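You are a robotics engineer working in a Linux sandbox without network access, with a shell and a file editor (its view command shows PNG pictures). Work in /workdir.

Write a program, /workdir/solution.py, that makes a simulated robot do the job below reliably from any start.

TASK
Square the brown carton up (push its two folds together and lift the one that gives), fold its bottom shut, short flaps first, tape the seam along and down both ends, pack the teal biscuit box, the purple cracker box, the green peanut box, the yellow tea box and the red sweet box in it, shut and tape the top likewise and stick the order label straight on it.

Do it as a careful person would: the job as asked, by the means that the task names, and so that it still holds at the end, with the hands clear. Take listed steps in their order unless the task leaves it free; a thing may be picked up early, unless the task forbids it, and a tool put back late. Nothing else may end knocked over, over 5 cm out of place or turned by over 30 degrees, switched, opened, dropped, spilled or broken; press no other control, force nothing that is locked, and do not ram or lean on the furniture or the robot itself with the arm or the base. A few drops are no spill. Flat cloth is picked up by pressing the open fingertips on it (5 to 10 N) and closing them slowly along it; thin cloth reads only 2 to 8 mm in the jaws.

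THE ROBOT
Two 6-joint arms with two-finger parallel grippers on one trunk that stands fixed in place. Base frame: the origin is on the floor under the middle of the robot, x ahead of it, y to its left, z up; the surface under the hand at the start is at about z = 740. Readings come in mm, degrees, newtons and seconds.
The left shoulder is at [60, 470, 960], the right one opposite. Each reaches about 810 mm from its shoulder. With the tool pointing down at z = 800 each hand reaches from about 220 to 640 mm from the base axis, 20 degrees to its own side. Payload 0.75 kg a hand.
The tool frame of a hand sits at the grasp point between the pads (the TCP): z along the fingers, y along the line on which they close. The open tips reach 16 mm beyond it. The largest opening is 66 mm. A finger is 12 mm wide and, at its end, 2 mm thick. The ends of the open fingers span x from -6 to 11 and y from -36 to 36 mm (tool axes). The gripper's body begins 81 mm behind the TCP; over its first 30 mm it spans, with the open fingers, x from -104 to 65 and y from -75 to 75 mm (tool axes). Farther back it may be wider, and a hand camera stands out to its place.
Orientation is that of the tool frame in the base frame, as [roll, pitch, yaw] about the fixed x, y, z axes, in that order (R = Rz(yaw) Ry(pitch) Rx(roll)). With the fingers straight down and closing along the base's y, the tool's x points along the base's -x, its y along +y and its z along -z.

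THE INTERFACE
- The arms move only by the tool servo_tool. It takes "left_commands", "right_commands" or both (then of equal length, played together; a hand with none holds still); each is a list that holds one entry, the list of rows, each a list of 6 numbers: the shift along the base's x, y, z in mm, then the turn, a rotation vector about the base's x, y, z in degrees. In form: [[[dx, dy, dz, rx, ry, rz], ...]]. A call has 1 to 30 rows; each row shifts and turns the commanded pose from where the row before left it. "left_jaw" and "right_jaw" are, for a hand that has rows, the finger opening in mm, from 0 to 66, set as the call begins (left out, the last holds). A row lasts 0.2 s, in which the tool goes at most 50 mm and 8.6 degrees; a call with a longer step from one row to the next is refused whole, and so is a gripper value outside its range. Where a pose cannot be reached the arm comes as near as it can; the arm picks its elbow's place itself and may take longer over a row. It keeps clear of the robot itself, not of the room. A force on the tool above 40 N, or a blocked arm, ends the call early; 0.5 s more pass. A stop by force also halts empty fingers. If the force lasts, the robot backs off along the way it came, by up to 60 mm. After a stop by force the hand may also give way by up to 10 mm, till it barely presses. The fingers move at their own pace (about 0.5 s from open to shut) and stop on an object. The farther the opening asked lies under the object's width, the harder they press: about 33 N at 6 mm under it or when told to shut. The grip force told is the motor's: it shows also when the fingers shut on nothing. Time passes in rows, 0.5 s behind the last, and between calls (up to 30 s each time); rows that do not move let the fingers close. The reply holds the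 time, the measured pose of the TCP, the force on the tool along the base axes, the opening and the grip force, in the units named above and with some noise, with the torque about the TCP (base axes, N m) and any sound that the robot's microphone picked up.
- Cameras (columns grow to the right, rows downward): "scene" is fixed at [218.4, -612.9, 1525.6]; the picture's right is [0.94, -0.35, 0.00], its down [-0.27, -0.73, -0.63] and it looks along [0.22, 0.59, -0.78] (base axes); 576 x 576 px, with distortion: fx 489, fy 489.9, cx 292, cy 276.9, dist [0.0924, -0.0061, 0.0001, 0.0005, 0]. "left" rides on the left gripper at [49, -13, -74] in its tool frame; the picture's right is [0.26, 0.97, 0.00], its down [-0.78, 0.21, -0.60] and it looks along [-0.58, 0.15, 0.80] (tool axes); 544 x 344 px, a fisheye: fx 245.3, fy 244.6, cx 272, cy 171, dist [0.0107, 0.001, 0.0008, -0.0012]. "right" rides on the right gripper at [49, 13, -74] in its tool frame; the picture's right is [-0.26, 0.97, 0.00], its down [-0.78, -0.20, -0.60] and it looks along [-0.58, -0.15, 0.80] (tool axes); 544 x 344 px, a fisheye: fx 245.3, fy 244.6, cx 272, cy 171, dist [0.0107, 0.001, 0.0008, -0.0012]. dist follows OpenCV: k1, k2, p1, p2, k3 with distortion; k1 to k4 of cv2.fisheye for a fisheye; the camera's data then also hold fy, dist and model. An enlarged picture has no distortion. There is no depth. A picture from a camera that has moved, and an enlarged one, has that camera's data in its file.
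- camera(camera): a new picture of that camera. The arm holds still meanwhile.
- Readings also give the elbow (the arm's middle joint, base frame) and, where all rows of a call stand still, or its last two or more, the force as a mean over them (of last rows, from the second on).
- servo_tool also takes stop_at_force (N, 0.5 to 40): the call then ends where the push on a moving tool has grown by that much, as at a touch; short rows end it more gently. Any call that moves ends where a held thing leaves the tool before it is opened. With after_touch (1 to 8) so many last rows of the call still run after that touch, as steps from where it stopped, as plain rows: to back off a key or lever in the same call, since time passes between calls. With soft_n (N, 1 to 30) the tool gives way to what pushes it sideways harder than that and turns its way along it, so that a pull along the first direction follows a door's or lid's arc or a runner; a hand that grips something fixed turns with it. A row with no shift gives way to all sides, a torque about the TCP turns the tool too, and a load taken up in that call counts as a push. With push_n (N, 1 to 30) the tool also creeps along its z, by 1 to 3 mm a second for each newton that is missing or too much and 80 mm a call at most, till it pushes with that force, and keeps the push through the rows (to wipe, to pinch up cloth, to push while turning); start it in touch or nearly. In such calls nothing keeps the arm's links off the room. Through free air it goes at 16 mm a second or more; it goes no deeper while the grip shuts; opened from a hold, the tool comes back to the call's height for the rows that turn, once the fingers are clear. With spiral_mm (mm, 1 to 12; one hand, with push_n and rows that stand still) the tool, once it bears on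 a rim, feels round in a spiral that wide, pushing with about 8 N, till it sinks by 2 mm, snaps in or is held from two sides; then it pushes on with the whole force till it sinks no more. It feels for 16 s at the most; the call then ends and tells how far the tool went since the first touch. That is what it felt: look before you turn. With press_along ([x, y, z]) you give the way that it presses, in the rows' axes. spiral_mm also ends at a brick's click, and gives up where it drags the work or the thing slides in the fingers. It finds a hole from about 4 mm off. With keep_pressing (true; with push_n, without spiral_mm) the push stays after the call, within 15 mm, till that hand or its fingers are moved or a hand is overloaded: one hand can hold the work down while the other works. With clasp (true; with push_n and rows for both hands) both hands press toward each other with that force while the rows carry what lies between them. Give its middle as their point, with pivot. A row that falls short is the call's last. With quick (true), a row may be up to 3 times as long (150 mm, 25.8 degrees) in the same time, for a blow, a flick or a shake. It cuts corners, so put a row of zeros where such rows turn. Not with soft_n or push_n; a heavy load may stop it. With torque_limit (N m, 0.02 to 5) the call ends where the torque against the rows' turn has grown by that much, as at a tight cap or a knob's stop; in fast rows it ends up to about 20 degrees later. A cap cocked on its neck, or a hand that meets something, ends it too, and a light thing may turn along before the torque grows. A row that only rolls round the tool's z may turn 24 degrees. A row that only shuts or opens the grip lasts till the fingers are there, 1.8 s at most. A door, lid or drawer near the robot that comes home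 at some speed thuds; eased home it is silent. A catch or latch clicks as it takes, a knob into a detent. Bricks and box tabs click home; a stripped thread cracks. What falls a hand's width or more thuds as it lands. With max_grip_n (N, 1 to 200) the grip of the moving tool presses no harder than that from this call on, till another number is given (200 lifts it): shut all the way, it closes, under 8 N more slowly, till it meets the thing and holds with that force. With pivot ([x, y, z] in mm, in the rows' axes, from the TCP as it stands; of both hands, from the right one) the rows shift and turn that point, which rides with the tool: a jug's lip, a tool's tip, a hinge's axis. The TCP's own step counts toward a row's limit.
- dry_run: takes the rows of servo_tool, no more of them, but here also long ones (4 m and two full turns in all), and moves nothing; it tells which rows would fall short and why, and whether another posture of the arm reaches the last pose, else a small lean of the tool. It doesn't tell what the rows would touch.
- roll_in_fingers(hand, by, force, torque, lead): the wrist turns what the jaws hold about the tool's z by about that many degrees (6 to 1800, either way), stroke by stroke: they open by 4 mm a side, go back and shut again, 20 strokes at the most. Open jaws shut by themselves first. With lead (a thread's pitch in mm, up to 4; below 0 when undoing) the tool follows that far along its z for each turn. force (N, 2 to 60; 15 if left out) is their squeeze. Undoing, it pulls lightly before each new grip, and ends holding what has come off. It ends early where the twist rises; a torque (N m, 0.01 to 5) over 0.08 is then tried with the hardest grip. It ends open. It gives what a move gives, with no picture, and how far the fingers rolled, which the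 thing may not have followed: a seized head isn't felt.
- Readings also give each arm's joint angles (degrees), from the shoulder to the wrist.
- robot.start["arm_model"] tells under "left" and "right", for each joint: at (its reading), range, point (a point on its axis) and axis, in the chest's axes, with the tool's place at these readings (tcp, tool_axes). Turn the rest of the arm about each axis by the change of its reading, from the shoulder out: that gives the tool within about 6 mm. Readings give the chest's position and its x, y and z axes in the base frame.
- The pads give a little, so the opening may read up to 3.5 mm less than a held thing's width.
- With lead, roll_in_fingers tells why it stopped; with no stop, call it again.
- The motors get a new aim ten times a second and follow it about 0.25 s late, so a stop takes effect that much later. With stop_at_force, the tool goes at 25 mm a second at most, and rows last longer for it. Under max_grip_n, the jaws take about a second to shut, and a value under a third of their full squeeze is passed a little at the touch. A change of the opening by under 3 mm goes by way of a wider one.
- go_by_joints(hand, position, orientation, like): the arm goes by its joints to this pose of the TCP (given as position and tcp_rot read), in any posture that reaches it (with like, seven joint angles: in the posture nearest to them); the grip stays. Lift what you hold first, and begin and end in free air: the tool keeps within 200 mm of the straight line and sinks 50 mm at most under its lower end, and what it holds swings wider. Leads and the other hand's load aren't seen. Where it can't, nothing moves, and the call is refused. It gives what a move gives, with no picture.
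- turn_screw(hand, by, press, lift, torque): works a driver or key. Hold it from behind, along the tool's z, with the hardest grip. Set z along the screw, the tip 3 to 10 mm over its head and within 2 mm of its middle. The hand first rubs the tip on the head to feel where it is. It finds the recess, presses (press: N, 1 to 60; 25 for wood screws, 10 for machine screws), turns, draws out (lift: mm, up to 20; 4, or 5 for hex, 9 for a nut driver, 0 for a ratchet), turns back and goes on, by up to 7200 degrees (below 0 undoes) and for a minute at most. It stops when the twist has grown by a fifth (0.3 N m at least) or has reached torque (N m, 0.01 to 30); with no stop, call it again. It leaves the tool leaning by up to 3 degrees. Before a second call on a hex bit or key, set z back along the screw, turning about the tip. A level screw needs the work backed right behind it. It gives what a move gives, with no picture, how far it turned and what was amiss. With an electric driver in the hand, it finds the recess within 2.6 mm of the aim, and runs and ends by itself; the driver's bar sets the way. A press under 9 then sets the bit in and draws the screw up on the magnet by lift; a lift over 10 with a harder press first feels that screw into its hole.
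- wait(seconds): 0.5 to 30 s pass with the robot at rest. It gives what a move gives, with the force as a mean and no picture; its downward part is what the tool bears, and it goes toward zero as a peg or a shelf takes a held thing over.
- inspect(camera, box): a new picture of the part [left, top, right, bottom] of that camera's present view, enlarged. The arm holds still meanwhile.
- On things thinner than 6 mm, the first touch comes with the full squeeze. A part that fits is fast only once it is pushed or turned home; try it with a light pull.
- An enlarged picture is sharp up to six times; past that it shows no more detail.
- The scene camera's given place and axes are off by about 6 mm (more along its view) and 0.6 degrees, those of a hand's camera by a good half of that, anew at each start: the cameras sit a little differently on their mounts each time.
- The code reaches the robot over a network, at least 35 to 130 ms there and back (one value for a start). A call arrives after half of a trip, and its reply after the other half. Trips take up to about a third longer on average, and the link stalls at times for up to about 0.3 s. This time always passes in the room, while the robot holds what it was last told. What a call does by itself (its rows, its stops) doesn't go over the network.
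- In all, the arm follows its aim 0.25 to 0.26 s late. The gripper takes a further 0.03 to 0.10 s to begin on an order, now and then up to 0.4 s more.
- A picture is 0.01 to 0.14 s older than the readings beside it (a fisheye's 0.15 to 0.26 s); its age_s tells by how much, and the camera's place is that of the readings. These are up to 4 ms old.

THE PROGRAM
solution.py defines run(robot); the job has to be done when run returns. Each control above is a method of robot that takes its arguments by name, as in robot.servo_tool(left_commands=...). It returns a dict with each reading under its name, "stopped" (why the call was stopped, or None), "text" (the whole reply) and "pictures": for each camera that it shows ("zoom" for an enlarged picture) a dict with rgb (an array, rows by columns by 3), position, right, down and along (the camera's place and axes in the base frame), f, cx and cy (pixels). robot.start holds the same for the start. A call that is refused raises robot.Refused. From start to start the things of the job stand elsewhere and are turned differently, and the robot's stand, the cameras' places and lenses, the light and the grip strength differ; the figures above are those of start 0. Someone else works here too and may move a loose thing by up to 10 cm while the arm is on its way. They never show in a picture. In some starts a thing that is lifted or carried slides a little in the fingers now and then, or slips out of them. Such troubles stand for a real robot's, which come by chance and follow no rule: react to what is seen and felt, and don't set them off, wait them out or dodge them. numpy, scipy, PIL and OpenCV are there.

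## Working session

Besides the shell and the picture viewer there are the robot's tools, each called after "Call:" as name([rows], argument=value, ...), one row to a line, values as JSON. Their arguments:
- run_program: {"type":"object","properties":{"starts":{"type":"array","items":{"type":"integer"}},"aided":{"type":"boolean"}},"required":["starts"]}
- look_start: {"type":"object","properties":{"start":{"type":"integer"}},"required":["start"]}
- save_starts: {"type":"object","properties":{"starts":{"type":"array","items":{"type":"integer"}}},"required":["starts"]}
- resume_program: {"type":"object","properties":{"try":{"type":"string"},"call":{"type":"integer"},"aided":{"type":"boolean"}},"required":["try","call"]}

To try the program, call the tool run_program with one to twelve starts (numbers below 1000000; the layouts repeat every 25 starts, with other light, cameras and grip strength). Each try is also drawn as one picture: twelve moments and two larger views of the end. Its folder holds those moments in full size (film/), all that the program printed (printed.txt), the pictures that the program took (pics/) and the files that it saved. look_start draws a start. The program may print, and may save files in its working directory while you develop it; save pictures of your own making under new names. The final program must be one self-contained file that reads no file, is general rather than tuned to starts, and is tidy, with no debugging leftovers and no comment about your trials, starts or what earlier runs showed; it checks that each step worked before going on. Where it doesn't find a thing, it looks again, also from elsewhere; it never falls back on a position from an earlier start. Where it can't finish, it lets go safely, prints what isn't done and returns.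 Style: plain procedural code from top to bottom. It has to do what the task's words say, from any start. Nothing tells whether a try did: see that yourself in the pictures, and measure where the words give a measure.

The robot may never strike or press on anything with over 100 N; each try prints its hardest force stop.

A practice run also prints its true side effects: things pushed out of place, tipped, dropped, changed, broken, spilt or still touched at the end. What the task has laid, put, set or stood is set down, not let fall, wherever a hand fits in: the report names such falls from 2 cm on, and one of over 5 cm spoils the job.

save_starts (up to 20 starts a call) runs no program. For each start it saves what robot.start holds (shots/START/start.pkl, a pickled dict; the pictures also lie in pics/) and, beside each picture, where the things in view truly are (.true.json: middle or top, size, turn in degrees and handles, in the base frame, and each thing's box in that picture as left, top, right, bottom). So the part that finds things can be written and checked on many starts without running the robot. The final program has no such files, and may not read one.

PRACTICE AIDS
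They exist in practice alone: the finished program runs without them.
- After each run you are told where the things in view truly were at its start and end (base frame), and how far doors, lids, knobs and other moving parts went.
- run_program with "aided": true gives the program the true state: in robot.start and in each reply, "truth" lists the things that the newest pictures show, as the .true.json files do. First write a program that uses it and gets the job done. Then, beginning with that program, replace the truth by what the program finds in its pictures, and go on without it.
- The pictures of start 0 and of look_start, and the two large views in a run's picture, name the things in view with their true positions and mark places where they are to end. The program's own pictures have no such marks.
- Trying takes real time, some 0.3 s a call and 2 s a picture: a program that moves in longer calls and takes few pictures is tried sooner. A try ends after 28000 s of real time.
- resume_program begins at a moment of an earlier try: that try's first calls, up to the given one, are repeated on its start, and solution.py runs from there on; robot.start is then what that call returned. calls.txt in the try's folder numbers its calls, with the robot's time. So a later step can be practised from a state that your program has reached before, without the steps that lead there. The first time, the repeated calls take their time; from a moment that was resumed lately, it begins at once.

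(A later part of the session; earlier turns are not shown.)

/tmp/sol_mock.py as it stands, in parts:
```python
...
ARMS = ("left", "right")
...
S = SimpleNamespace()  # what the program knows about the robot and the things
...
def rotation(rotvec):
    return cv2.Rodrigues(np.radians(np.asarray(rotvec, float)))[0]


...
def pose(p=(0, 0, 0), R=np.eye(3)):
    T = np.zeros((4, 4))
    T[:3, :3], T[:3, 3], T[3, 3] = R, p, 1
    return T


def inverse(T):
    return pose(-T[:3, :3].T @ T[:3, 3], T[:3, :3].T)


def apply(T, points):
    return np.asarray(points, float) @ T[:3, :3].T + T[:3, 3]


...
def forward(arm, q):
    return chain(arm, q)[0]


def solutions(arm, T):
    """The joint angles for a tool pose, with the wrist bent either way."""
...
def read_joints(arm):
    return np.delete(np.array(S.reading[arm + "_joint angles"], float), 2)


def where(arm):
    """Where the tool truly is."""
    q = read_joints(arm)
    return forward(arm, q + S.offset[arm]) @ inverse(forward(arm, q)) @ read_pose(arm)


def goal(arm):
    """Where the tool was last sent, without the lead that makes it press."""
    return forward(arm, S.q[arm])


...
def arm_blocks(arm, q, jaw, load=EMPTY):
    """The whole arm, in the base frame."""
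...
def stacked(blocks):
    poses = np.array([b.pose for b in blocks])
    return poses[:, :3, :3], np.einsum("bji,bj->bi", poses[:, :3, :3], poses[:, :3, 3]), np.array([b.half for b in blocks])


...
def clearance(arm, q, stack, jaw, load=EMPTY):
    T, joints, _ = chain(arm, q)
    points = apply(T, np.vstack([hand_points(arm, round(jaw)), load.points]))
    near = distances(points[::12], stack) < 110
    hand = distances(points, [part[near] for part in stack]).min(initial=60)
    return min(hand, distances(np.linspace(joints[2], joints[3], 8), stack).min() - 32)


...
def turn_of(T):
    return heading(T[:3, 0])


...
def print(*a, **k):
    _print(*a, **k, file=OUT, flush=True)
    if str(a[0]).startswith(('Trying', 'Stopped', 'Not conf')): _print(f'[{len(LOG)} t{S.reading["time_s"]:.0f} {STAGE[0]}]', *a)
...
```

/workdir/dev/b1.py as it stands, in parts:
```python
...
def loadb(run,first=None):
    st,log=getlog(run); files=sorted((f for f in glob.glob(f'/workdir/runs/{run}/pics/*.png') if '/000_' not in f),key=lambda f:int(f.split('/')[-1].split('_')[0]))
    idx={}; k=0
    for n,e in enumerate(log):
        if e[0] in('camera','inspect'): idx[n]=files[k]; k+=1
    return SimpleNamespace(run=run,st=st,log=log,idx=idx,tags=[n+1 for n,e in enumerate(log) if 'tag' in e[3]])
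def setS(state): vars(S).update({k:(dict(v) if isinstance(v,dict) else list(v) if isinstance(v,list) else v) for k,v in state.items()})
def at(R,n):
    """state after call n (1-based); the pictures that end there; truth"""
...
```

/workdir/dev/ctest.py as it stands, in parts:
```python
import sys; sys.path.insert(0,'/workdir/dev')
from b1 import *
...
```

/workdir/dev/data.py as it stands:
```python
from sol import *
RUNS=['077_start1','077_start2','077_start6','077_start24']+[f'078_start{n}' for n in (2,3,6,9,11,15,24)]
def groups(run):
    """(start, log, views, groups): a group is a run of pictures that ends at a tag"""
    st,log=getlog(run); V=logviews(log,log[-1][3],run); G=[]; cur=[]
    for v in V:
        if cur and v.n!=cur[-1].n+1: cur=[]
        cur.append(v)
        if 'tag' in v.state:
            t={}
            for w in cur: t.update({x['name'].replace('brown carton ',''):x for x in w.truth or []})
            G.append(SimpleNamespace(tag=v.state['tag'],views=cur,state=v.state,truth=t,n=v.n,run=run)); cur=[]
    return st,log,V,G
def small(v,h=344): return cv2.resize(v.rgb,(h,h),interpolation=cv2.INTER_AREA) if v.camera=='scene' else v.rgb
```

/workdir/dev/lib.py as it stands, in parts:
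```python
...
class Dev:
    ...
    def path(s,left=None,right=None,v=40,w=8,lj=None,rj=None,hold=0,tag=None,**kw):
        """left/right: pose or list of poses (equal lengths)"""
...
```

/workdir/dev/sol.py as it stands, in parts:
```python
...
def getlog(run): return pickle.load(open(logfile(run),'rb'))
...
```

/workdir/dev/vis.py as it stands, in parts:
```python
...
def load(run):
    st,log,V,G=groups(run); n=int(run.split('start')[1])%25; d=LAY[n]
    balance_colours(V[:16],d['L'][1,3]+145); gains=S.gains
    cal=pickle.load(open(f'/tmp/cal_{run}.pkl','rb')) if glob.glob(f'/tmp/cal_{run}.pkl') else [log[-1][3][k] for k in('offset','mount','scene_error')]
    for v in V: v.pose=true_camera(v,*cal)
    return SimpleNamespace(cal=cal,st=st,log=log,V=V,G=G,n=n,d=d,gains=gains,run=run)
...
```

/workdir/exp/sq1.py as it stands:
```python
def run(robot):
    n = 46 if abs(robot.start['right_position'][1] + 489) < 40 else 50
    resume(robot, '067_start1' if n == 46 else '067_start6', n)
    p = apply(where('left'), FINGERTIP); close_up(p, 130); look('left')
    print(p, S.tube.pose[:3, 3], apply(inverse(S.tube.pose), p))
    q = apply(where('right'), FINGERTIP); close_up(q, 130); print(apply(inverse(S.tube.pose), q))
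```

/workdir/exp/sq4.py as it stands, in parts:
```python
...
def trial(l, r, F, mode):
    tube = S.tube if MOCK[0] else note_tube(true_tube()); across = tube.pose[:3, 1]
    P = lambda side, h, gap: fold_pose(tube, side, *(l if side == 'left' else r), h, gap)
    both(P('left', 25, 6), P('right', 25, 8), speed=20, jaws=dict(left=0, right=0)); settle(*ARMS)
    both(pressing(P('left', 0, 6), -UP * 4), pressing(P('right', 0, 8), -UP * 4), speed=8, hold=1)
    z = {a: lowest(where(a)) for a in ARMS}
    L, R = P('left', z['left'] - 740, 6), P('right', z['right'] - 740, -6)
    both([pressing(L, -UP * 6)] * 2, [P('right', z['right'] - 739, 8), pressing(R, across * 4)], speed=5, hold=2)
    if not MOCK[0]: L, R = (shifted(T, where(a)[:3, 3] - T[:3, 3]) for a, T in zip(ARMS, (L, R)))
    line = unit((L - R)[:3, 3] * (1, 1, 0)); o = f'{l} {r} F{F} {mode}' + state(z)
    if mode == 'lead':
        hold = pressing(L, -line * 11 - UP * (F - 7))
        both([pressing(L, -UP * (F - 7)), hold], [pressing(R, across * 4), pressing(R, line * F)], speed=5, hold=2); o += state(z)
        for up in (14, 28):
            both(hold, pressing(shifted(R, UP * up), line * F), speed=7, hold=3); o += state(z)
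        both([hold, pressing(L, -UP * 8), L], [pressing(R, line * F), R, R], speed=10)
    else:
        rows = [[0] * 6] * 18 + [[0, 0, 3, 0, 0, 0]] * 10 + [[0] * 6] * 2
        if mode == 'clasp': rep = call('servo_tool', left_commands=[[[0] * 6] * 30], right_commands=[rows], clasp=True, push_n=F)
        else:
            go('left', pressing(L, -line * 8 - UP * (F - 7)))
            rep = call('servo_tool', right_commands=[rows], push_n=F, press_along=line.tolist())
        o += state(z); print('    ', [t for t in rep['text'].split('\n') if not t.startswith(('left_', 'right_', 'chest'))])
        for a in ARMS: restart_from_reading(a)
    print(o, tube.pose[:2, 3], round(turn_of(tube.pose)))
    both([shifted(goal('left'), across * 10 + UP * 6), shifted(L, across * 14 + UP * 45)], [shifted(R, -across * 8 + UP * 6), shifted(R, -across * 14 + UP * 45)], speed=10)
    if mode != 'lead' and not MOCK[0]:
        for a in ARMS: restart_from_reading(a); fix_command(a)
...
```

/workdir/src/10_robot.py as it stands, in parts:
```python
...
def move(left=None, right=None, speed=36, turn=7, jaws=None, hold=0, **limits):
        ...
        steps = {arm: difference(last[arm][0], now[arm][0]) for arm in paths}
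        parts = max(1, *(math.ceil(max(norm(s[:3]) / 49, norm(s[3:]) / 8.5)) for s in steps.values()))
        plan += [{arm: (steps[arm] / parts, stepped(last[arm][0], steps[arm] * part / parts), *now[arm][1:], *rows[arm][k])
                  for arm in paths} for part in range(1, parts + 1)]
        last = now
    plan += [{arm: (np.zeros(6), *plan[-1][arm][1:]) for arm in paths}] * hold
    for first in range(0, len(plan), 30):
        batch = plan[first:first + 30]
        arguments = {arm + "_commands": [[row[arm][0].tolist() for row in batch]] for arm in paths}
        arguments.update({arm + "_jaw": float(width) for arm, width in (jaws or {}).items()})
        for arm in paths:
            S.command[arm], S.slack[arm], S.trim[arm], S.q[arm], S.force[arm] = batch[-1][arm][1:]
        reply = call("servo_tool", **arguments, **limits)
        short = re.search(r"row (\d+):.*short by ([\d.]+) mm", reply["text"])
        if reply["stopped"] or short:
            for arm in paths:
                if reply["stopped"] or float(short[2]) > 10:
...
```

```bash
cd /workdir && cat > /tmp/g2.py <<'EOF'
import sys; sys.path.insert(0,'/workdir/dev')
from b1 import *
np.set_printoptions(precision=0,suppress=True)
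st,log=getlog('081_start147')
for n in range(543,558):
    name,kw,r,s=log[n]
    if 'right_position' in r:
        setS(s); S.reading=r; c=S.carton
        print(n+1,name,len(kw.get('right_commands',[[]])[0]),'q',S.q['right'],'read',read_joints('right'),'F',np.array(r['right_contact_force']),'FL',np.array(r['left_contact_force']),'err',(where('right')-goal('right'))[:3,3], 'roller',apply(inverse(c.pose)@where('right'),S.load['right'].contact), r['text'][:0])
        st_=stacked(arm_blocks('left',S.q['left'],0)); print('      clear left',round(clearance('right',S.q['right'],st_,22,S.load['right'])), {k:round(clearance('right',S.q['right'],stacked(b),22,S.load['right'])) for k,b in S.room.items() if clearance('right',S.q['right'],stacked(b),22,S.load['right'])<30})
print(c.pose[:3,3],turn_of(c.pose))
R=loadb('081_start147'); V=at(R,549); put([v.rgb for v in V]+[np.array(Image.open(f)) for f in sorted(glob.glob('/workdir/runs/081_start147/film/*'))[-1:]],2)
st,log=getlog('081_start129')
for n in (603,604,627): print(n+1,log[n][2]['text'][:420], log[n][3]['q'])
st,log=getlog('081_start149')
for n in range(566,584):
    name,kw,r,s=log[n]
    if 'right_position' in r: print(n+1,name,s['q']['right'],forward('right',s['q']['right'])[:3,3],s['load']['right'].name)
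st,log=getlog('081_start132')
for n in list(range(402,408))+list(range(424,428))+list(range(447,451)):
    name,kw,r,s=log[n]
    if 'right_position' in r: print(n+1,name,[(s['q'][a],forward(a,s['q'][a])[:3,3],s['load'][a].name) for a in ARMS if a+'_commands' in kw or kw.get('hand')==a])
EOF
timeout 300 python3 /tmp/g2.py
```

```text
544 servo_tool 21 q [ 61.   7.  90. -12.  46.  19.] read [ 61.   8.  90. -12.  46.  23.] F [-3. -8.  1.] FL [-2.  2. 30.] err [ 5. -2. -1.] roller [ 91.  -2. 126.] 
      clear left 22 {'carton': 1}
545 servo_tool 30 q [ 90.  36.  58. -56.  84.  33.] read [ 90.  35.  58. -56.  83.  36.] F [ -0. -10.  -5.] FL [-0.  2. 29.] err [ 1. -1.  7.] roller [107.  -2. 143.] 
      clear left 30 {'carton': 6}
546 servo_tool 17 q [ 96.  57.  36. -65.  95.  26.] read [ 96.  57.  35. -66.  94.  30.] F [ 0.  5. -2.] FL [-1.  2. 30.] err [2. 1. 6.] roller [133.  -4. 113.] 
      clear left 34 {'carton': 5}
548 wait 0 q [ 96.  57.  36. -65.  95.  26.] read [ 96.  57.  35. -66.  94.  30.] F [-0.  5. -1.] FL [-1.  2. 30.] err [1. 1. 5.] roller [133.  -3. 112.] 
      clear left 34 {'carton': 5}
550 servo_tool 1 q [ 97.  54.  43. -66.  91.  29.] read [ 97.  56.  41. -66.  91.  34.] F [-2. 10. -2.] FL [-1.  0.  1.] err [  1.   1. -19.] roller [132.   2.  90.] 
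      clear left 34 {'carton': 5}
551 servo_tool 0 q [ 96.  56.  41. -66.  92.  30.] read [ 97.  56.  41. -66.  91.  34.] F [-1.  7. -3.] FL [ 0. -0. -7.] err [-0. -0. -0.] roller [132.   2.  89.] 
      clear left 35 {'carton': 0}
552 servo_tool 0 q [ 96.  56.  41. -66.  92.  30.] read [ 97.  56.  42. -66.  91.  34.] F [-1.  6. -2.] FL [ 1. -2. -6.] err [-0. -0. -1.] roller [132.   2.  89.] 
      clear left 48 {'carton': 0}
553 servo_tool 7 q [100.  57.  30. -66.  99.  22.] read [100.  56.  28. -68.  98.  24.] F [  5. -21.  -5.] FL [ 2. -3. -5.] err [ 1.  0. 23.] roller [159.  21. 161.] 
      clear left 60 {}
554 servo_tool 23 q [ 38.   2. 132. -49.  28. -99.] read [100.  55.  34. -68.  97.  22.] F [  3. -18.  -6.] FL [ 0. -0. -0.] err [-242.  410.  136.] roller [140.  20. 158.] 
      clear left 60 {'neighbours': 24}
555 servo_tool 0 q [ 99.  55.  34. -68.  98.  19.] read [ 99.  55.  34. -68.  97.  22.] F [  3. -15.  -4.] FL [ 0.  0. -0.] err [ 1. -0.  0.] roller [139.  20. 158.] 
      clear left 56 {}
556 servo_tool 0 q [ 99.  55.  34. -68.  98.  19.] read [ 99.  55.  34. -68.  97.  22.] F [  2. -13.  -4.] FL [ 2. -2. -5.] err [ 1. -0. -0.] roller [140.  20. 158.] 
      clear left 60 {}
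557 servo_tool 3 q [ 99.  55.  29. -68.  99.  15.] read [ 99.  55.  27. -70.  98.  17.] F [  3. -19.  -8.] FL [ 2. -2. -5.] err [ 5. -1. 19.] roller [137.  14. 194.] 
      clear left 60 {}
558 servo_tool 28 q [ 38.   2. 132. -49.  28. -99.] read [100.  52.  37. -70.  98.  18.] F [  2. -14.  -6.] FL [ 2. -3.  2.] err [-239.  398.  147.] roller [120.  30. 185.] 
      clear left 60 {'neighbours': 24}
[373. -86. 740.] 137.25006235436973
604 time_s: 1077.2
left_position: [259.2, 5.6, 831.6]
left_tcp_rot: [179.0, 51.6, 144.4]
left_contact_force: [0.0, 4.5, 2.0]
left_moment: [0.0, 0.1, -0.14]
left_gripper_width: 59.8
left_grasp_force: 0.0
left_joint angles: [79.4, 29.2, 0.0, 112.9, 84.5, -33.9, -52.2]
left_elbow: [96.0, 275.0, 1193.0]
right_position: [506.2, -146.2, 839.8]
right_tcp_rot: [179.2, 53.8, -56.3]
right_contact_force: [-14.5, -5.5, 3.5]
right_mo {'left': array([ 78.,  29., 113.,  87., -33., -54.]), 'right': array([  21.,   59.,   51.,   47.,   89., -116.])}
605 time_s: 1077.9
left_position: [259.2, 5.6, 831.6]
left_tcp_rot: [179.0, 51.6, 144.4]
left_contact_force: [-0.1, 3.5, 2.0]
left_moment: [-0.04, 0.06, -0.12]
left_gripper_width: 59.8
left_grasp_force: 0.0
left_joint angles: [79.5, 29.2, 0.0, 112.8, 84.6, -33.9, -52.2]
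left_elbow: [96.0, 275.0, 1193.0]
left hand out of reach, approached as far as the arm can: row 1 (row 1: the arm would meet the robot's body; short by 7 {'left': array([ 76.,  32., 109.,  87., -32., -55.]), 'right': array([  22.,   58.,   55.,   48.,   86., -117.])}
628 time_s: 1116.2
left_position: [263.8, 2.3, 831.8]
left_tcp_rot: [179.1, 51.7, 145.0]
left_contact_force: [-1.8, 7.2, 4.1]
left_moment: [0.03, -0.16, 0.23]
left_gripper_width: 59.8
left_grasp_force: 0.1
left_joint angles: [79.0, 29.8, 0.0, 111.7, 85.2, -33.9, -53.0]
left_elbow: [98.1, 272.9, 1191.3]
left hand out of reach, approached as far as the arm can: row 2 (row 2: the arm would meet the robot's body; short by 4. {'left': array([ 76.,  32., 110.,  87., -32., -55.]), 'right': array([  22.,   58.,   55.,   48.,   86., -117.])}
567 servo_tool [  18.    4.  127.   24.   14. -116.] [ 461. -323.  899.] None
568 go_by_joints [  18.    4.  127.   24.   14. -116.] [ 461. -323.  899.] None
569 servo_tool [ 17.   5. 126. 158. -29.  17.] [ 441. -390.  877.] None
570 servo_tool [ 17.  16. 129. 141. -17.  35.] [ 441. -390.  807.] None
571 servo_tool [ 17.  23. 129. 119. -12.  57.] [ 441. -390.  767.] None
572 servo_tool [ 17.  23. 129. 119. -12.  57.] [ 441. -390.  767.] None
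573 servo_tool [ 17.   3. 124. 159. -32.  15.] [ 441. -390.  892.] gun
574 servo_tool [ 17.   3. 124. 159. -32.  15.] [ 441. -390.  892.] gun
576 wait [ 17.   3. 124. 159. -32.  15.] [ 441. -390.  892.] gun
578 wait [ 17.   3. 124. 159. -32.  15.] [ 441. -390.  892.] gun
580 servo_tool [ 18.   7. 112. 136. -14.   7.] [ 558. -340.  981.] gun
581 servo_tool [ 18.   7. 112. 136. -14.   7.] [ 558. -340.  981.] gun
582 servo_tool [ 18.   7. 112. 136. -14.   7.] [ 558. -340.  981.] gun
583 servo_tool [ 19.   1. 106. 154. -23. -13.] [ 551. -339. 1049.] gun
584 servo_tool [ 16.   1. 112. 128. -14.  21.] [ 559. -368. 1036.] gun
403 servo_tool [(array([ 20.,  58.,  62.,  58.,  32., -81.]), array([651., 156., 781.]), None)]
404 servo_tool [(array([ 20.,  49.,  67.,  53.,  35., -75.]), array([645., 166., 846.]), 'yellow')]
405 servo_tool [(array([ 29.,   3., 109., -32.,  14.,   9.]), array([ 526.,  243., 1034.]), 'yellow')]
406 servo_tool [(array([ 29.,  -2., 102., -20.,  24.,  -4.]), array([ 520.,  246., 1096.]), 'yellow')]
407 servo_tool [(array([ 20.,  49.,  67.,  53.,  35., -75.]), array([645., 166., 846.]), 'yellow')]
408 servo_tool [(array([ 20.,  57.,  63.,  57.,  32., -79.]), array([651., 156., 793.]), 'yellow')]
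425 servo_tool [(array([ 21.,  58.,  63.,  59.,  30., -81.]), array([649., 155., 781.]), None)]
426 servo_tool [(array([ 20.,  49.,  68.,  53.,  34., -74.]), array([643., 164., 846.]), 'yellow')]
427 servo_tool [(array([ 25.,  31.,  86.,   6.,  14., -20.]), array([624., 207., 918.]), 'yellow')]
428 servo_tool [(array([ 24.,  25.,  84.,   5.,  22., -19.]), array([619., 211., 980.]), 'yellow')]
448 servo_tool [(array([ 21.,  58.,  64.,  59.,  30., -81.]), array([650., 156., 781.]), None)]
449 servo_tool [(array([ 20.,  49.,  68.,  53.,  34., -74.]), array([643., 165., 846.]), 'yellow')]
450 servo_tool [(array([ 19.,  27.,  94.,  26.,  14., -39.]), array([611., 253., 908.]), 'yellow')]
451 servo_tool [(array([ 19.,  21.,  91.,  17.,  22., -30.]), array([605., 257., 970.]), 'yellow')]
```

View /workdir/view/m.png

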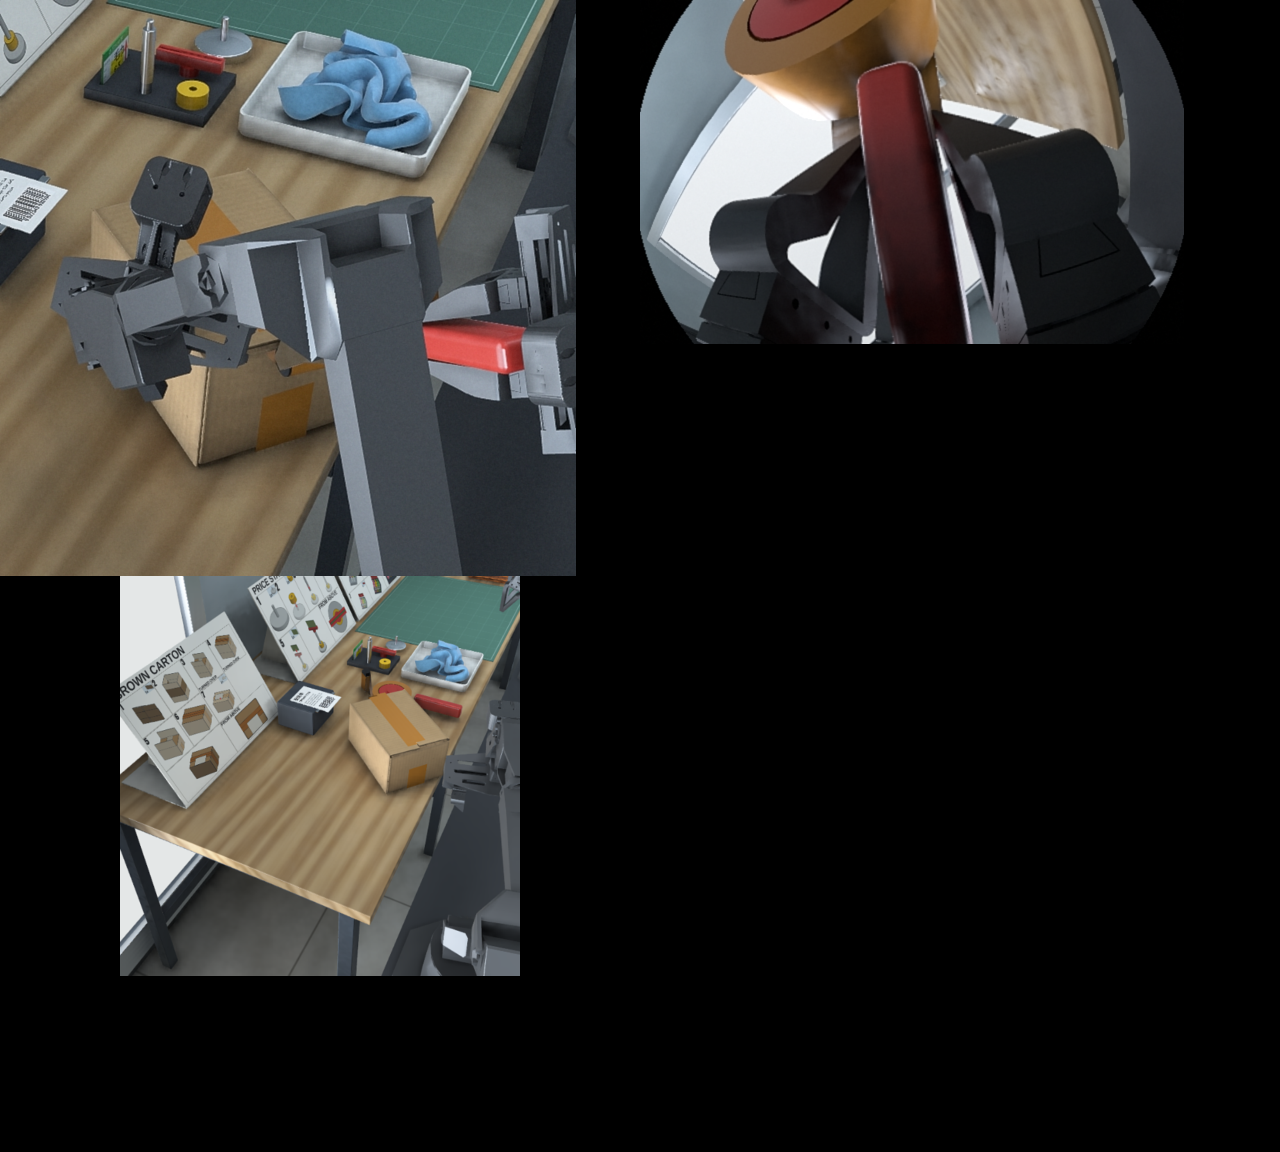

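```bash
cd /workdir && cat > /tmp/g3.py <<'EOF'
import sys; sys.path.insert(0,'/workdir/dev')
from b1 import *
np.set_printoptions(precision=0,suppress=True)
runs=sorted(r.split('/')[-1] for r in glob.glob('/workdir/runs/08[01]_*'))
E=[];J=[]
for run in runs:
    st,log=getlog(run)
    for n in range(1,len(log)):
        name,kw,r,s=log[n]; p=log[n-1][3]
        if name=='go_by_joints':
            a=kw['hand']
            if p['q'][a][4]*np.array(kw['like'])[5]<0: J.append((run[-3:],n+1,a,s['load'][a].name,p['q'][a],np.delete(kw['like'],2),round(r['time_s']-log[n-1][2].get('time_s',0),1)))
        if name!='servo_tool': continue
        for a in ARMS:
            if a+'_commands' not in kw or min(p['q'][a][2],s['q'][a][2])>60: continue
            T=s['command'][a]; rows=np.array(kw[a+'_commands'][0]); Ts=[T]
            for row in rows[::-1]: Ts.insert(0,pose(Ts[0][:3,3]-row[:3],rotation(row[3:]).T@Ts[0][:3,:3]))
            q3=np.array([(solutions(a,T) or [np.full(6,11.3)])[0][2] for T in Ts])-11.3
            m=np.diff(q3)/np.maximum(np.minimum(q3[1:],q3[:-1]),1)
            if r.get('stopped'): m=m[:int(re.search(r'row (\d+)',r['stopped'])[1])] if 'row' in r['stopped'] else m
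            k=np.abs(m).argmax(); E.append((round(m[k],2),round(q3[k]),round(q3[k+1]-q3[k],1),run[-3:],n+1,a,s['load'][a].name,bool(r.get('stopped'))))
E.sort(key=lambda e:-abs(e[0]))
for e in E[:26]: print(e)
print([e for e in E[26:] if e[-1]])
print(len(J),'flips;',sum(j[3] is not None for j in J),'loaded')
for j in J:
    if j[3]: print(*j)
EOF
timeout 500 python3 /tmp/g3.py; ls runs/081_start149; grep -i -B1 -A1 "refus" runs/081_start149/calls.txt | head
```

```text
(np.float64(1.2), 4, np.float64(4.9), '129', 3, 'right', None, False)
(np.float64(1.08), 8, np.float64(8.1), '138', 289, 'right', None, False)
(np.float64(0.99), 7, np.float64(7.1), '104', 3, 'right', None, False)
(np.float64(-0.8), 14, np.float64(-6.4), '130', 414, 'left', None, False)
(np.float64(0.7), 12, np.float64(8.3), '105', 313, 'left', None, False)
(np.float64(0.61), 8, np.float64(4.8), '130', 415, 'left', None, False)
(np.float64(0.61), 11, np.float64(6.9), '147', 566, 'right', 'gun', False)
(np.float64(0.6), 17, np.float64(10.0), '139', 302, 'left', 'teal', False)
(np.float64(0.59), 16, np.float64(9.6), '147', 558, 'right', 'gun', True)
(np.float64(0.57), 17, np.float64(9.9), '147', 554, 'right', 'gun', True)
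(np.float64(0.56), 17, np.float64(9.7), '107', 806, 'right', 'gun', False)
(np.float64(-0.55), 26, np.float64(-9.1), '139', 297, 'left', 'teal', False)
(np.float64(0.53), 17, np.float64(8.9), '139', 421, 'left', 'green', False)
(np.float64(0.52), 16, np.float64(8.5), '132', 368, 'left', 'purple', False)
(np.float64(-0.48), 11, np.float64(-3.7), '138', 288, 'right', None, False)
(np.float64(0.47), 16, np.float64(7.3), '145', 323, 'left', 'green', False)
(np.float64(0.46), 16, np.float64(7.4), '141', 331, 'left', 'teal', False)
(np.float64(-0.42), 26, np.float64(-7.7), '132', 362, 'left', 'purple', False)
(np.float64(0.41), 17, np.float64(7.0), '132', 342, 'left', 'green', False)
(np.float64(0.4), 20, np.float64(7.8), '130', 328, 'left', 'teal', False)
(np.float64(0.39), 14, np.float64(5.6), '130', 278, 'left', None, False)
(np.float64(-0.38), 29, np.float64(-8.0), '130', 323, 'left', 'teal', False)
(np.float64(0.38), 20, np.float64(7.6), '141', 292, 'left', 'purple', False)
(np.float64(0.38), 19, np.float64(7.2), '146', 354, 'left', 'purple', False)
(np.float64(0.38), 30, np.float64(11.4), '147', 353, 'left', None, False)
(np.float64(-0.37), 25, np.float64(-6.7), '147', 374, 'left', None, False)
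[(np.float64(0.26), 25, np.float64(6.5), '147', 550, 'right', 'gun', True), (np.float64(0.21), 20, np.float64(4.2), '147', 562, 'right', 'gun', True), (np.float64(0.05), 33, np.float64(1.6), '132', 752, 'right', 'gun', True)]
317 flips; 4 loaded
110 606 right label [ 51.  38.  76.  92. -14.   7.] [50. 37. 75. 81. 16.  1.] 1.3
129 706 right label [ 48.  35.  76.  94. -14.   3.] [45. 37. 74. 88. 15.  1.] 1.4
132 492 left yellow [ 14.  36.  84.  20.  14. -48.] [  3.  24. 105. -14. -13. -25.] 1.5
137 712 right label [ 34.   9. 109.  90. -14.   6.] [ 32.  15. 105.  79.  14.  -2.] 1.4
calls.txt
film
film.png
log2.pkl
marks.txt
pics
printed.txt
solution.py
```

```bash
cd /workdir; wc -l src/*; cat src/00_base.py src/10_robot.py
```

```text
   201 src/00_base.py
   170 src/10_robot.py
   286 src/15_room.py
   246 src/20_calib.py
    92 src/30_things.py
   159 src/33_match.py
   239 src/35_find.py
   271 src/40_square.py
    91 src/60_flaps.py
   174 src/70_tape.py
    86 src/75_flip.py
   243 src/80_pack.py
    93 src/85_label.py
   144 src/88_places.py
   163 src/90_run.py
  2658 total
"""Erects a carton, tapes its bottom, packs five boxes, tapes its top and labels it.

Units are mm, degrees and newtons. A pose is a 4x4 matrix in the base frame.
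"""
import contextlib
import functools
import heapq
import itertools
import math
import re
from types import SimpleNamespace

import cv2
import numpy as np
from scipy.sparse import coo_matrix
from scipy.sparse.csgraph import connected_components, dijkstra
from scipy.spatial import cKDTree
from scipy.spatial.transform import Rotation

TABLE = 740.0
ARMS = ("left", "right")
MIRROR = {"left": -1.0, "right": 1.0}
SHOULDER = {"left": np.array([60.0, 470, 960]), "right": np.array([60.0, -470, 960])}
UPPER_ARM, FOREARM, HAND, ELBOW_OFFSET = 305.94, 300.0, 199.7, 11.31
JOINT_LOW = np.array([-175, -104, ELBOW_OFFSET, -175, -105, -175.0])
JOINT_HIGH = np.array([175, 72.5, 168, 175, 112, 175.0])
STIFFNESS = np.array([62, 220, 230, 60, 100, 20.0])  # N m per radian
SAG = np.array([0, 0.15, 0.15, 0.68, 0.43, 0])  # degrees per N m of the arm's own weight
FRICTION = np.array([0.18, 0.5, 0.42, 0.25, 0.2, 0.25])  # degrees of lag
LOAD_FRICTION = np.array([0, 0.04, 0, 0, 0, 0])  # degrees of lag per N m
FINGERTIP = np.array([2.5, 0, 16])
UP = np.array([0, 0, 1.0])
PARK = np.array([5, -48, 136, 0, 72, 0.0])
EMPTY = SimpleNamespace(name=None, blocks=[], points=np.zeros((0, 3)), weight=0, centre=np.zeros(3), contact=FINGERTIP, seat=0)

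S = SimpleNamespace()  # what the program knows about the robot and the things


class Trouble(Exception):
    """A step did not work out."""


# ---------------------------------------------------------------- geometry

def vec(*values):
    return np.array(values, float)


def unit(v):
    return np.asarray(v, float) / norm(v)[..., None]


def norm(v):
    return np.sqrt(np.einsum("...i,...i", v, v))


def sin(angle):
    return math.sin(math.radians(angle))


def cos(angle):
    return math.cos(math.radians(angle))


def wrap(angle, period=360):
    return (angle + period / 2) % period - period / 2


def heading(v):
    return math.degrees(math.atan2(v[1], v[0]))


def rx(a):
    return np.array([[1, 0, 0], [0, cos(a), -sin(a)], [0, sin(a), cos(a)]])


def ry(a):
    return np.array([[cos(a), 0, sin(a)], [0, 1, 0], [-sin(a), 0, cos(a)]])


def rz(a):
    return np.array([[cos(a), -sin(a), 0], [sin(a), cos(a), 0], [0, 0, 1]])


def rotation(rotvec):
    return cv2.Rodrigues(np.radians(np.asarray(rotvec, float)))[0]


def rotvec(R):
    return np.degrees(cv2.Rodrigues(R)[0][:, 0])


def pose(p=(0, 0, 0), R=np.eye(3)):
    T = np.zeros((4, 4))
    T[:3, :3], T[:3, 3], T[3, 3] = R, p, 1
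    return T


def inverse(T):
    return pose(-T[:3, :3].T @ T[:3, 3], T[:3, :3].T)


def apply(T, points):
    return np.asarray(points, float) @ T[:3, :3].T + T[:3, 3]


def shifted(T, v):
    return pose(T[:3, 3] + v, T[:3, :3])


def about(point, R):
    """The turn R about a point."""
    return pose(point - R @ np.asarray(point, float), R)


def frame(z, y):
    x = unit(np.cross(y, z))
    return np.column_stack([x, np.cross(unit(z), x), unit(z)])


def difference(T0, T1):
    return np.concatenate([T1[:3, 3] - T0[:3, 3], rotvec(T1[:3, :3] @ T0[:3, :3].T)])


def stepped(T, step):
    return pose(T[:3, 3] + step[:3], rotation(step[3:]) @ T[:3, :3])


def aim(towards, tilt, roll=0):
    """Fingers leaning by tilt from straight down; at roll 0 they close level, camera underneath."""
    return rz(towards) @ ry(-tilt) @ np.diag([-1.0, 1, -1]) @ rz(roll)


def tip(point, R, local=FINGERTIP):
    """The tool pose that has the middle between the fingertips, or another point of the hand, at this point."""
    return pose(point - R @ local, R)


# ---------------------------------------------------------------- kinematics

def chain(arm, q):
    """The tool pose, and a point on each joint's axis with that axis."""
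    s = MIRROR[arm]
    R1 = rz(s * q[0])
    R2 = R1 @ ry(q[1])
    R3 = R2 @ ry(q[2])
    R4 = R3 @ rz(s * q[3])
    R6 = R4 @ ry(q[4]) @ rz(s * q[5])
    elbow = SHOULDER[arm] + R2 @ vec(60, 0, 300)
    wrist = elbow + R3[:, 2] * FOREARM
    points = np.array([SHOULDER[arm], SHOULDER[arm], elbow, wrist, wrist, wrist])
    axes = np.array([s * UP, R1[:, 1], R1[:, 1], s * R3[:, 2], R4[:, 1], s * R6[:, 2]])
    return pose(wrist + R6[:, 2] * HAND, R6), points, axes


def forward(arm, q):
    return chain(arm, q)[0]


def solutions(arm, T):
    """The joint angles for a tool pose, with the wrist bent either way."""
    s = MIRROR[arm]
    x, y, z = (T[:3, 3] - T[:3, 2] * HAND - SHOULDER[arm]).tolist()
    c = (x * x + y * y + z * z - UPPER_ARM ** 2 - FOREARM ** 2) / (2 * UPPER_ARM * FOREARM)
    if abs(c) > 1:
        return []
    swing, bend = heading((x, y)), math.degrees(math.acos(c))
    lean = heading((z, math.hypot(x, y))) - heading((UPPER_ARM + FOREARM * c, FOREARM * sin(bend)))
    M = (ry(-lean - bend) @ rz(-swing) @ T[:3, :3]).tolist()
    q4, q6 = heading((M[0][2], M[1][2])), heading((-M[2][0], M[2][1]))
    q5 = math.degrees(math.acos(min(1, max(-1, M[2][2]))))
    base = (s * swing, lean - ELBOW_OFFSET, bend + ELBOW_OFFSET)
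    return [vec(*base, s * q4, q5, s * q6), vec(*base, s * wrap(q4 + 180), -q5, s * wrap(q6 + 180))]


def nearest(arm, T, q):
    """The joint angles for a tool pose that follow on from q, or None."""
    if not (options := solutions(arm, T)):
        return None
    changes = wrap(np.array(options) - q)
    return q + changes[np.abs(changes).sum(1).argmin()]


def margin(q):
    """How far the joints are from their limits."""
    return min((q - JOINT_LOW).min(), (JOINT_HIGH - q).min())


def torques(arm, q, force, local):
    """The joint torques (N m) with which a point of the hand presses with this force."""
    T, points, axes = chain(arm, q)
    return (np.cross(apply(T, local) - points, force) * axes).sum(1) / 1000


def weight_torques(arm, q):
    T, points, axes = chain(arm, q)
    shoulder, elbow, wrist = points[1:4]
    masses = ((7.8, shoulder + 0.7 * (elbow - shoulder), 2), (7.4, elbow + 0.55 * (wrist - elbow), 3),
              (7.6, apply(T, (-7, 0, -104)), 6))
    return sum((np.cross(at - points, UP * newtons) * axes).sum(1) * (np.arange(6) < joints)
               for newtons, at, joints in masses) / 1000


# ---------------------------------------------------------------- moving the soft arms

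def call(name, **arguments):
    try:
        reply = getattr(S.robot, name)(**arguments)
    except S.robot.Refused as refusal:
        raise Trouble(f"the robot refused: {refusal}") from refusal
    if "left_position" in reply:
        S.reading = reply
    return reply


def read_pose(arm):
    R = Rotation.from_euler("xyz", S.reading[arm + "_tcp_rot"], degrees=True).as_matrix()
    return pose(S.reading[arm + "_position"], R)


def read_joints(arm):
    return np.delete(np.array(S.reading[arm + "_joint angles"], float), 2)


def where(arm):
    """Where the tool truly is."""
    q = read_joints(arm)
    return forward(arm, q + S.offset[arm]) @ inverse(forward(arm, q)) @ read_pose(arm)


def goal(arm):
    """Where the tool was last sent, without the lead that makes it press."""
    return forward(arm, S.q[arm])


def opening(arm):
    return S.reading[arm + "_gripper_width"]


def restart_from_reading(arm):
    S.command[arm] = read_pose(arm)
    S.q[arm] = read_joints(arm) + S.offset[arm]
    S.force[arm] = np.zeros(3)
    S.trim[arm] = np.zeros(6)


def by_joints(arm, command, q):
    """Sets the command outright; the arm goes there by its joints. Only in free air."""
    reply = call("go_by_joints", hand=arm, position=command[:3, 3].tolist(), like=np.insert(q - S.offset[arm], 2, 0).tolist(),
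                 orientation=Rotation.from_matrix(command[:3, :3]).as_euler("xyz", degrees=True).tolist())
    S.command[arm], S.q[arm], S.force[arm], S.trim[arm] = command, q, np.zeros(3), np.zeros(6)
    if reply["stopped"]:
        restart_from_reading(arm)
        raise Trouble(f"the {arm} arm was stopped: {reply['stopped']}")


def take_over(robot):
    """Sets both arms' commands to known poses."""
    S.robot, S.reading = robot, robot.start
    S.offset, S.mount, S.trim, S.slack = ({arm: np.zeros(6) for arm in ARMS} for _ in range(4))
    S.load = dict.fromkeys(ARMS, EMPTY)
    S.command, S.q, S.force = {}, {}, {}
    S.scene_error, S.room, S.parking = np.zeros(6), furniture(), dict.fromkeys(ARMS, PARK)
    S.place, S.home, S.sizes, S.rivals, S.mislaid = {}, {}, dict(BOXES), [], set()
    S.packed, S.doubts, S.random, S.fold_height = [], [], np.random.default_rng(0), 1.2
    for arm in ARMS:
        restart_from_reading(arm)
    for arm in ARMS:
        by_joints(arm, S.command[arm], S.q[arm])


def pressing(target, force):
    """A waypoint at which the hand presses on the work with this force."""
    return target, np.asarray(force, float)


def spell_out(starts, paths, speed, turn):
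    """Rows of (joint angles, force) for each arm. Poses are joined by straight lines, joint angles evenly."""
    rows = {arm: [starts[arm]] for arm in paths}
    for k in range(max(map(len, paths.values()))):
        legs, count = {}, 1
        for arm, path in paths.items():
            point = path[min(k, len(path) - 1)]
            target, force = point if isinstance(point, tuple) else (point, np.zeros(3))
            q0, force0 = rows[arm][-1]
            T0 = forward(arm, q0)
            if target.ndim == 1:
                way = [forward(arm, q0 + (target - q0) * t) for t in np.linspace(0, 1, 9)]
                steps = 8 * np.array([difference(a, b) for a, b in zip(way, way[1:])])
                size = max(norm(steps[:, :3]).max() / speed, norm(steps[:, 3:]).max() / turn,
                           np.abs(target - q0).max() / (1.5 * turn))
                step = target - q0
            else:
                step = difference(T0, target)
                size = max(norm(step[:3]) / speed, norm(step[3:]) / turn)
            count = max(count, math.ceil(size - 1e-6), math.ceil(norm(force - force0) / 6))
            legs[arm] = target.ndim, q0, T0, step, force0, force
        for arm, (kind, q0, T0, step, force0, force) in legs.items():
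            for t in np.arange(1, count + 1) / count:
                q = q0 + step * t if kind == 1 else nearest(arm, stepped(T0, step * t), rows[arm][-1][0])
                if q is None:
                    raise Trouble(f"the {arm} arm does not reach")
                rows[arm].append((q, force0 + (force - force0) * t))
    return rows


def servo_pose(arm, q, force, slack, trim):
    """The command that brings the arm to q against its weight, its friction and the work."""
    load = S.load[arm]
    weight = weight_torques(arm, q)
    work = torques(arm, q, force, load.contact) + torques(arm, q, UP * load.weight, load.centre)
    lead = SAG * weight + np.degrees(work / STIFFNESS) + (FRICTION + LOAD_FRICTION * np.abs(weight)) * slack
    return forward(arm, q - S.offset[arm] + trim + lead)


def move(left=None, right=None, speed=36, turn=7, jaws=None, hold=0, **limits):
    """Runs the arms through their waypoints together. Tells why it was stopped, if it was."""
    paths = {arm: path if isinstance(path, list) else [path]
             for arm, path in zip(ARMS, (left, right)) if path is not None}
    rows = spell_out({arm: (S.q[arm], S.force[arm]) for arm in paths}, paths, speed, turn)
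    plan, last = [], {arm: (S.command[arm], S.slack[arm], S.trim[arm]) for arm in paths}
    for k in range(1, len(next(iter(rows.values())))):
        now = {}
        for arm in paths:
            q, force = rows[arm][k]
            change = q - rows[arm][k - 1][0]
            slack = np.clip(last[arm][1] + change / 0.25, -1, 1)
            trim = last[arm][2] * np.exp(-np.abs(change) / 15)
            now[arm] = servo_pose(arm, q, force, slack, trim), slack, trim
        steps = {arm: difference(last[arm][0], now[arm][0]) for arm in paths}
        parts = max(1, *(math.ceil(max(norm(s[:3]) / 49, norm(s[3:]) / 8.5)) for s in steps.values()))
        plan += [{arm: (steps[arm] / parts, stepped(last[arm][0], steps[arm] * part / parts), *now[arm][1:], *rows[arm][k])
                  for arm in paths} for part in range(1, parts + 1)]
        last = now
    plan += [{arm: (np.zeros(6), *plan[-1][arm][1:]) for arm in paths}] * hold
    for first in range(0, len(plan), 30):
        batch = plan[first:first + 30]
        arguments = {arm + "_commands": [[row[arm][0].tolist() for row in batch]] for arm in paths}
        arguments.update({arm + "_jaw": float(width) for arm, width in (jaws or {}).items()})
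        for arm in paths:
            S.command[arm], S.slack[arm], S.trim[arm], S.q[arm], S.force[arm] = batch[-1][arm][1:]
        reply = call("servo_tool", **arguments, **limits)
        short = re.search(r"row (\d+):.*short by ([\d.]+) mm", reply["text"])
        if reply["stopped"] or short:
            for arm in paths:
                if reply["stopped"] or float(short[2]) > 10:
                    restart_from_reading(arm)
                else:
                    S.command[arm], S.slack[arm], S.trim[arm], S.q[arm], S.force[arm] = batch[int(short[1]) - 1][arm][1:]
            return reply["stopped"] or "out of reach"
    return None


def go(arm, path, jaw=None, **options):
    return move(**{arm: path}, jaws=None if jaw is None else {arm: jaw}, **options)


def settle(*arms, within=2.0):
    """Trims the commands till the hands, in free air, truly are where they were sent."""
    for _ in range(3):
        off = [arm for arm in arms if norm(where(arm)[:3, 3] - goal(arm)[:3, 3]) > within]
        if not off:
            return
        for arm in off:
            reached = nearest(arm, where(arm), S.q[arm])
            error = S.q[arm] - (read_joints(arm) + S.offset[arm] if reached is None or abs(reached[4]) < 15 else reached)
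            error[np.abs(error) < (0.08, 0.08, 0.1, 0.25, 0.25, 0.4)] = 0
            reverses = error * S.slack[arm] < 0
            S.trim[arm] = S.trim[arm] + error * np.where(reverses, 0.5, 1)
            S.slack[arm] = np.where(error == 0, S.slack[arm], np.sign(error))
        move(**{arm: pressing(S.q[arm], S.force[arm]) for arm in off})
```

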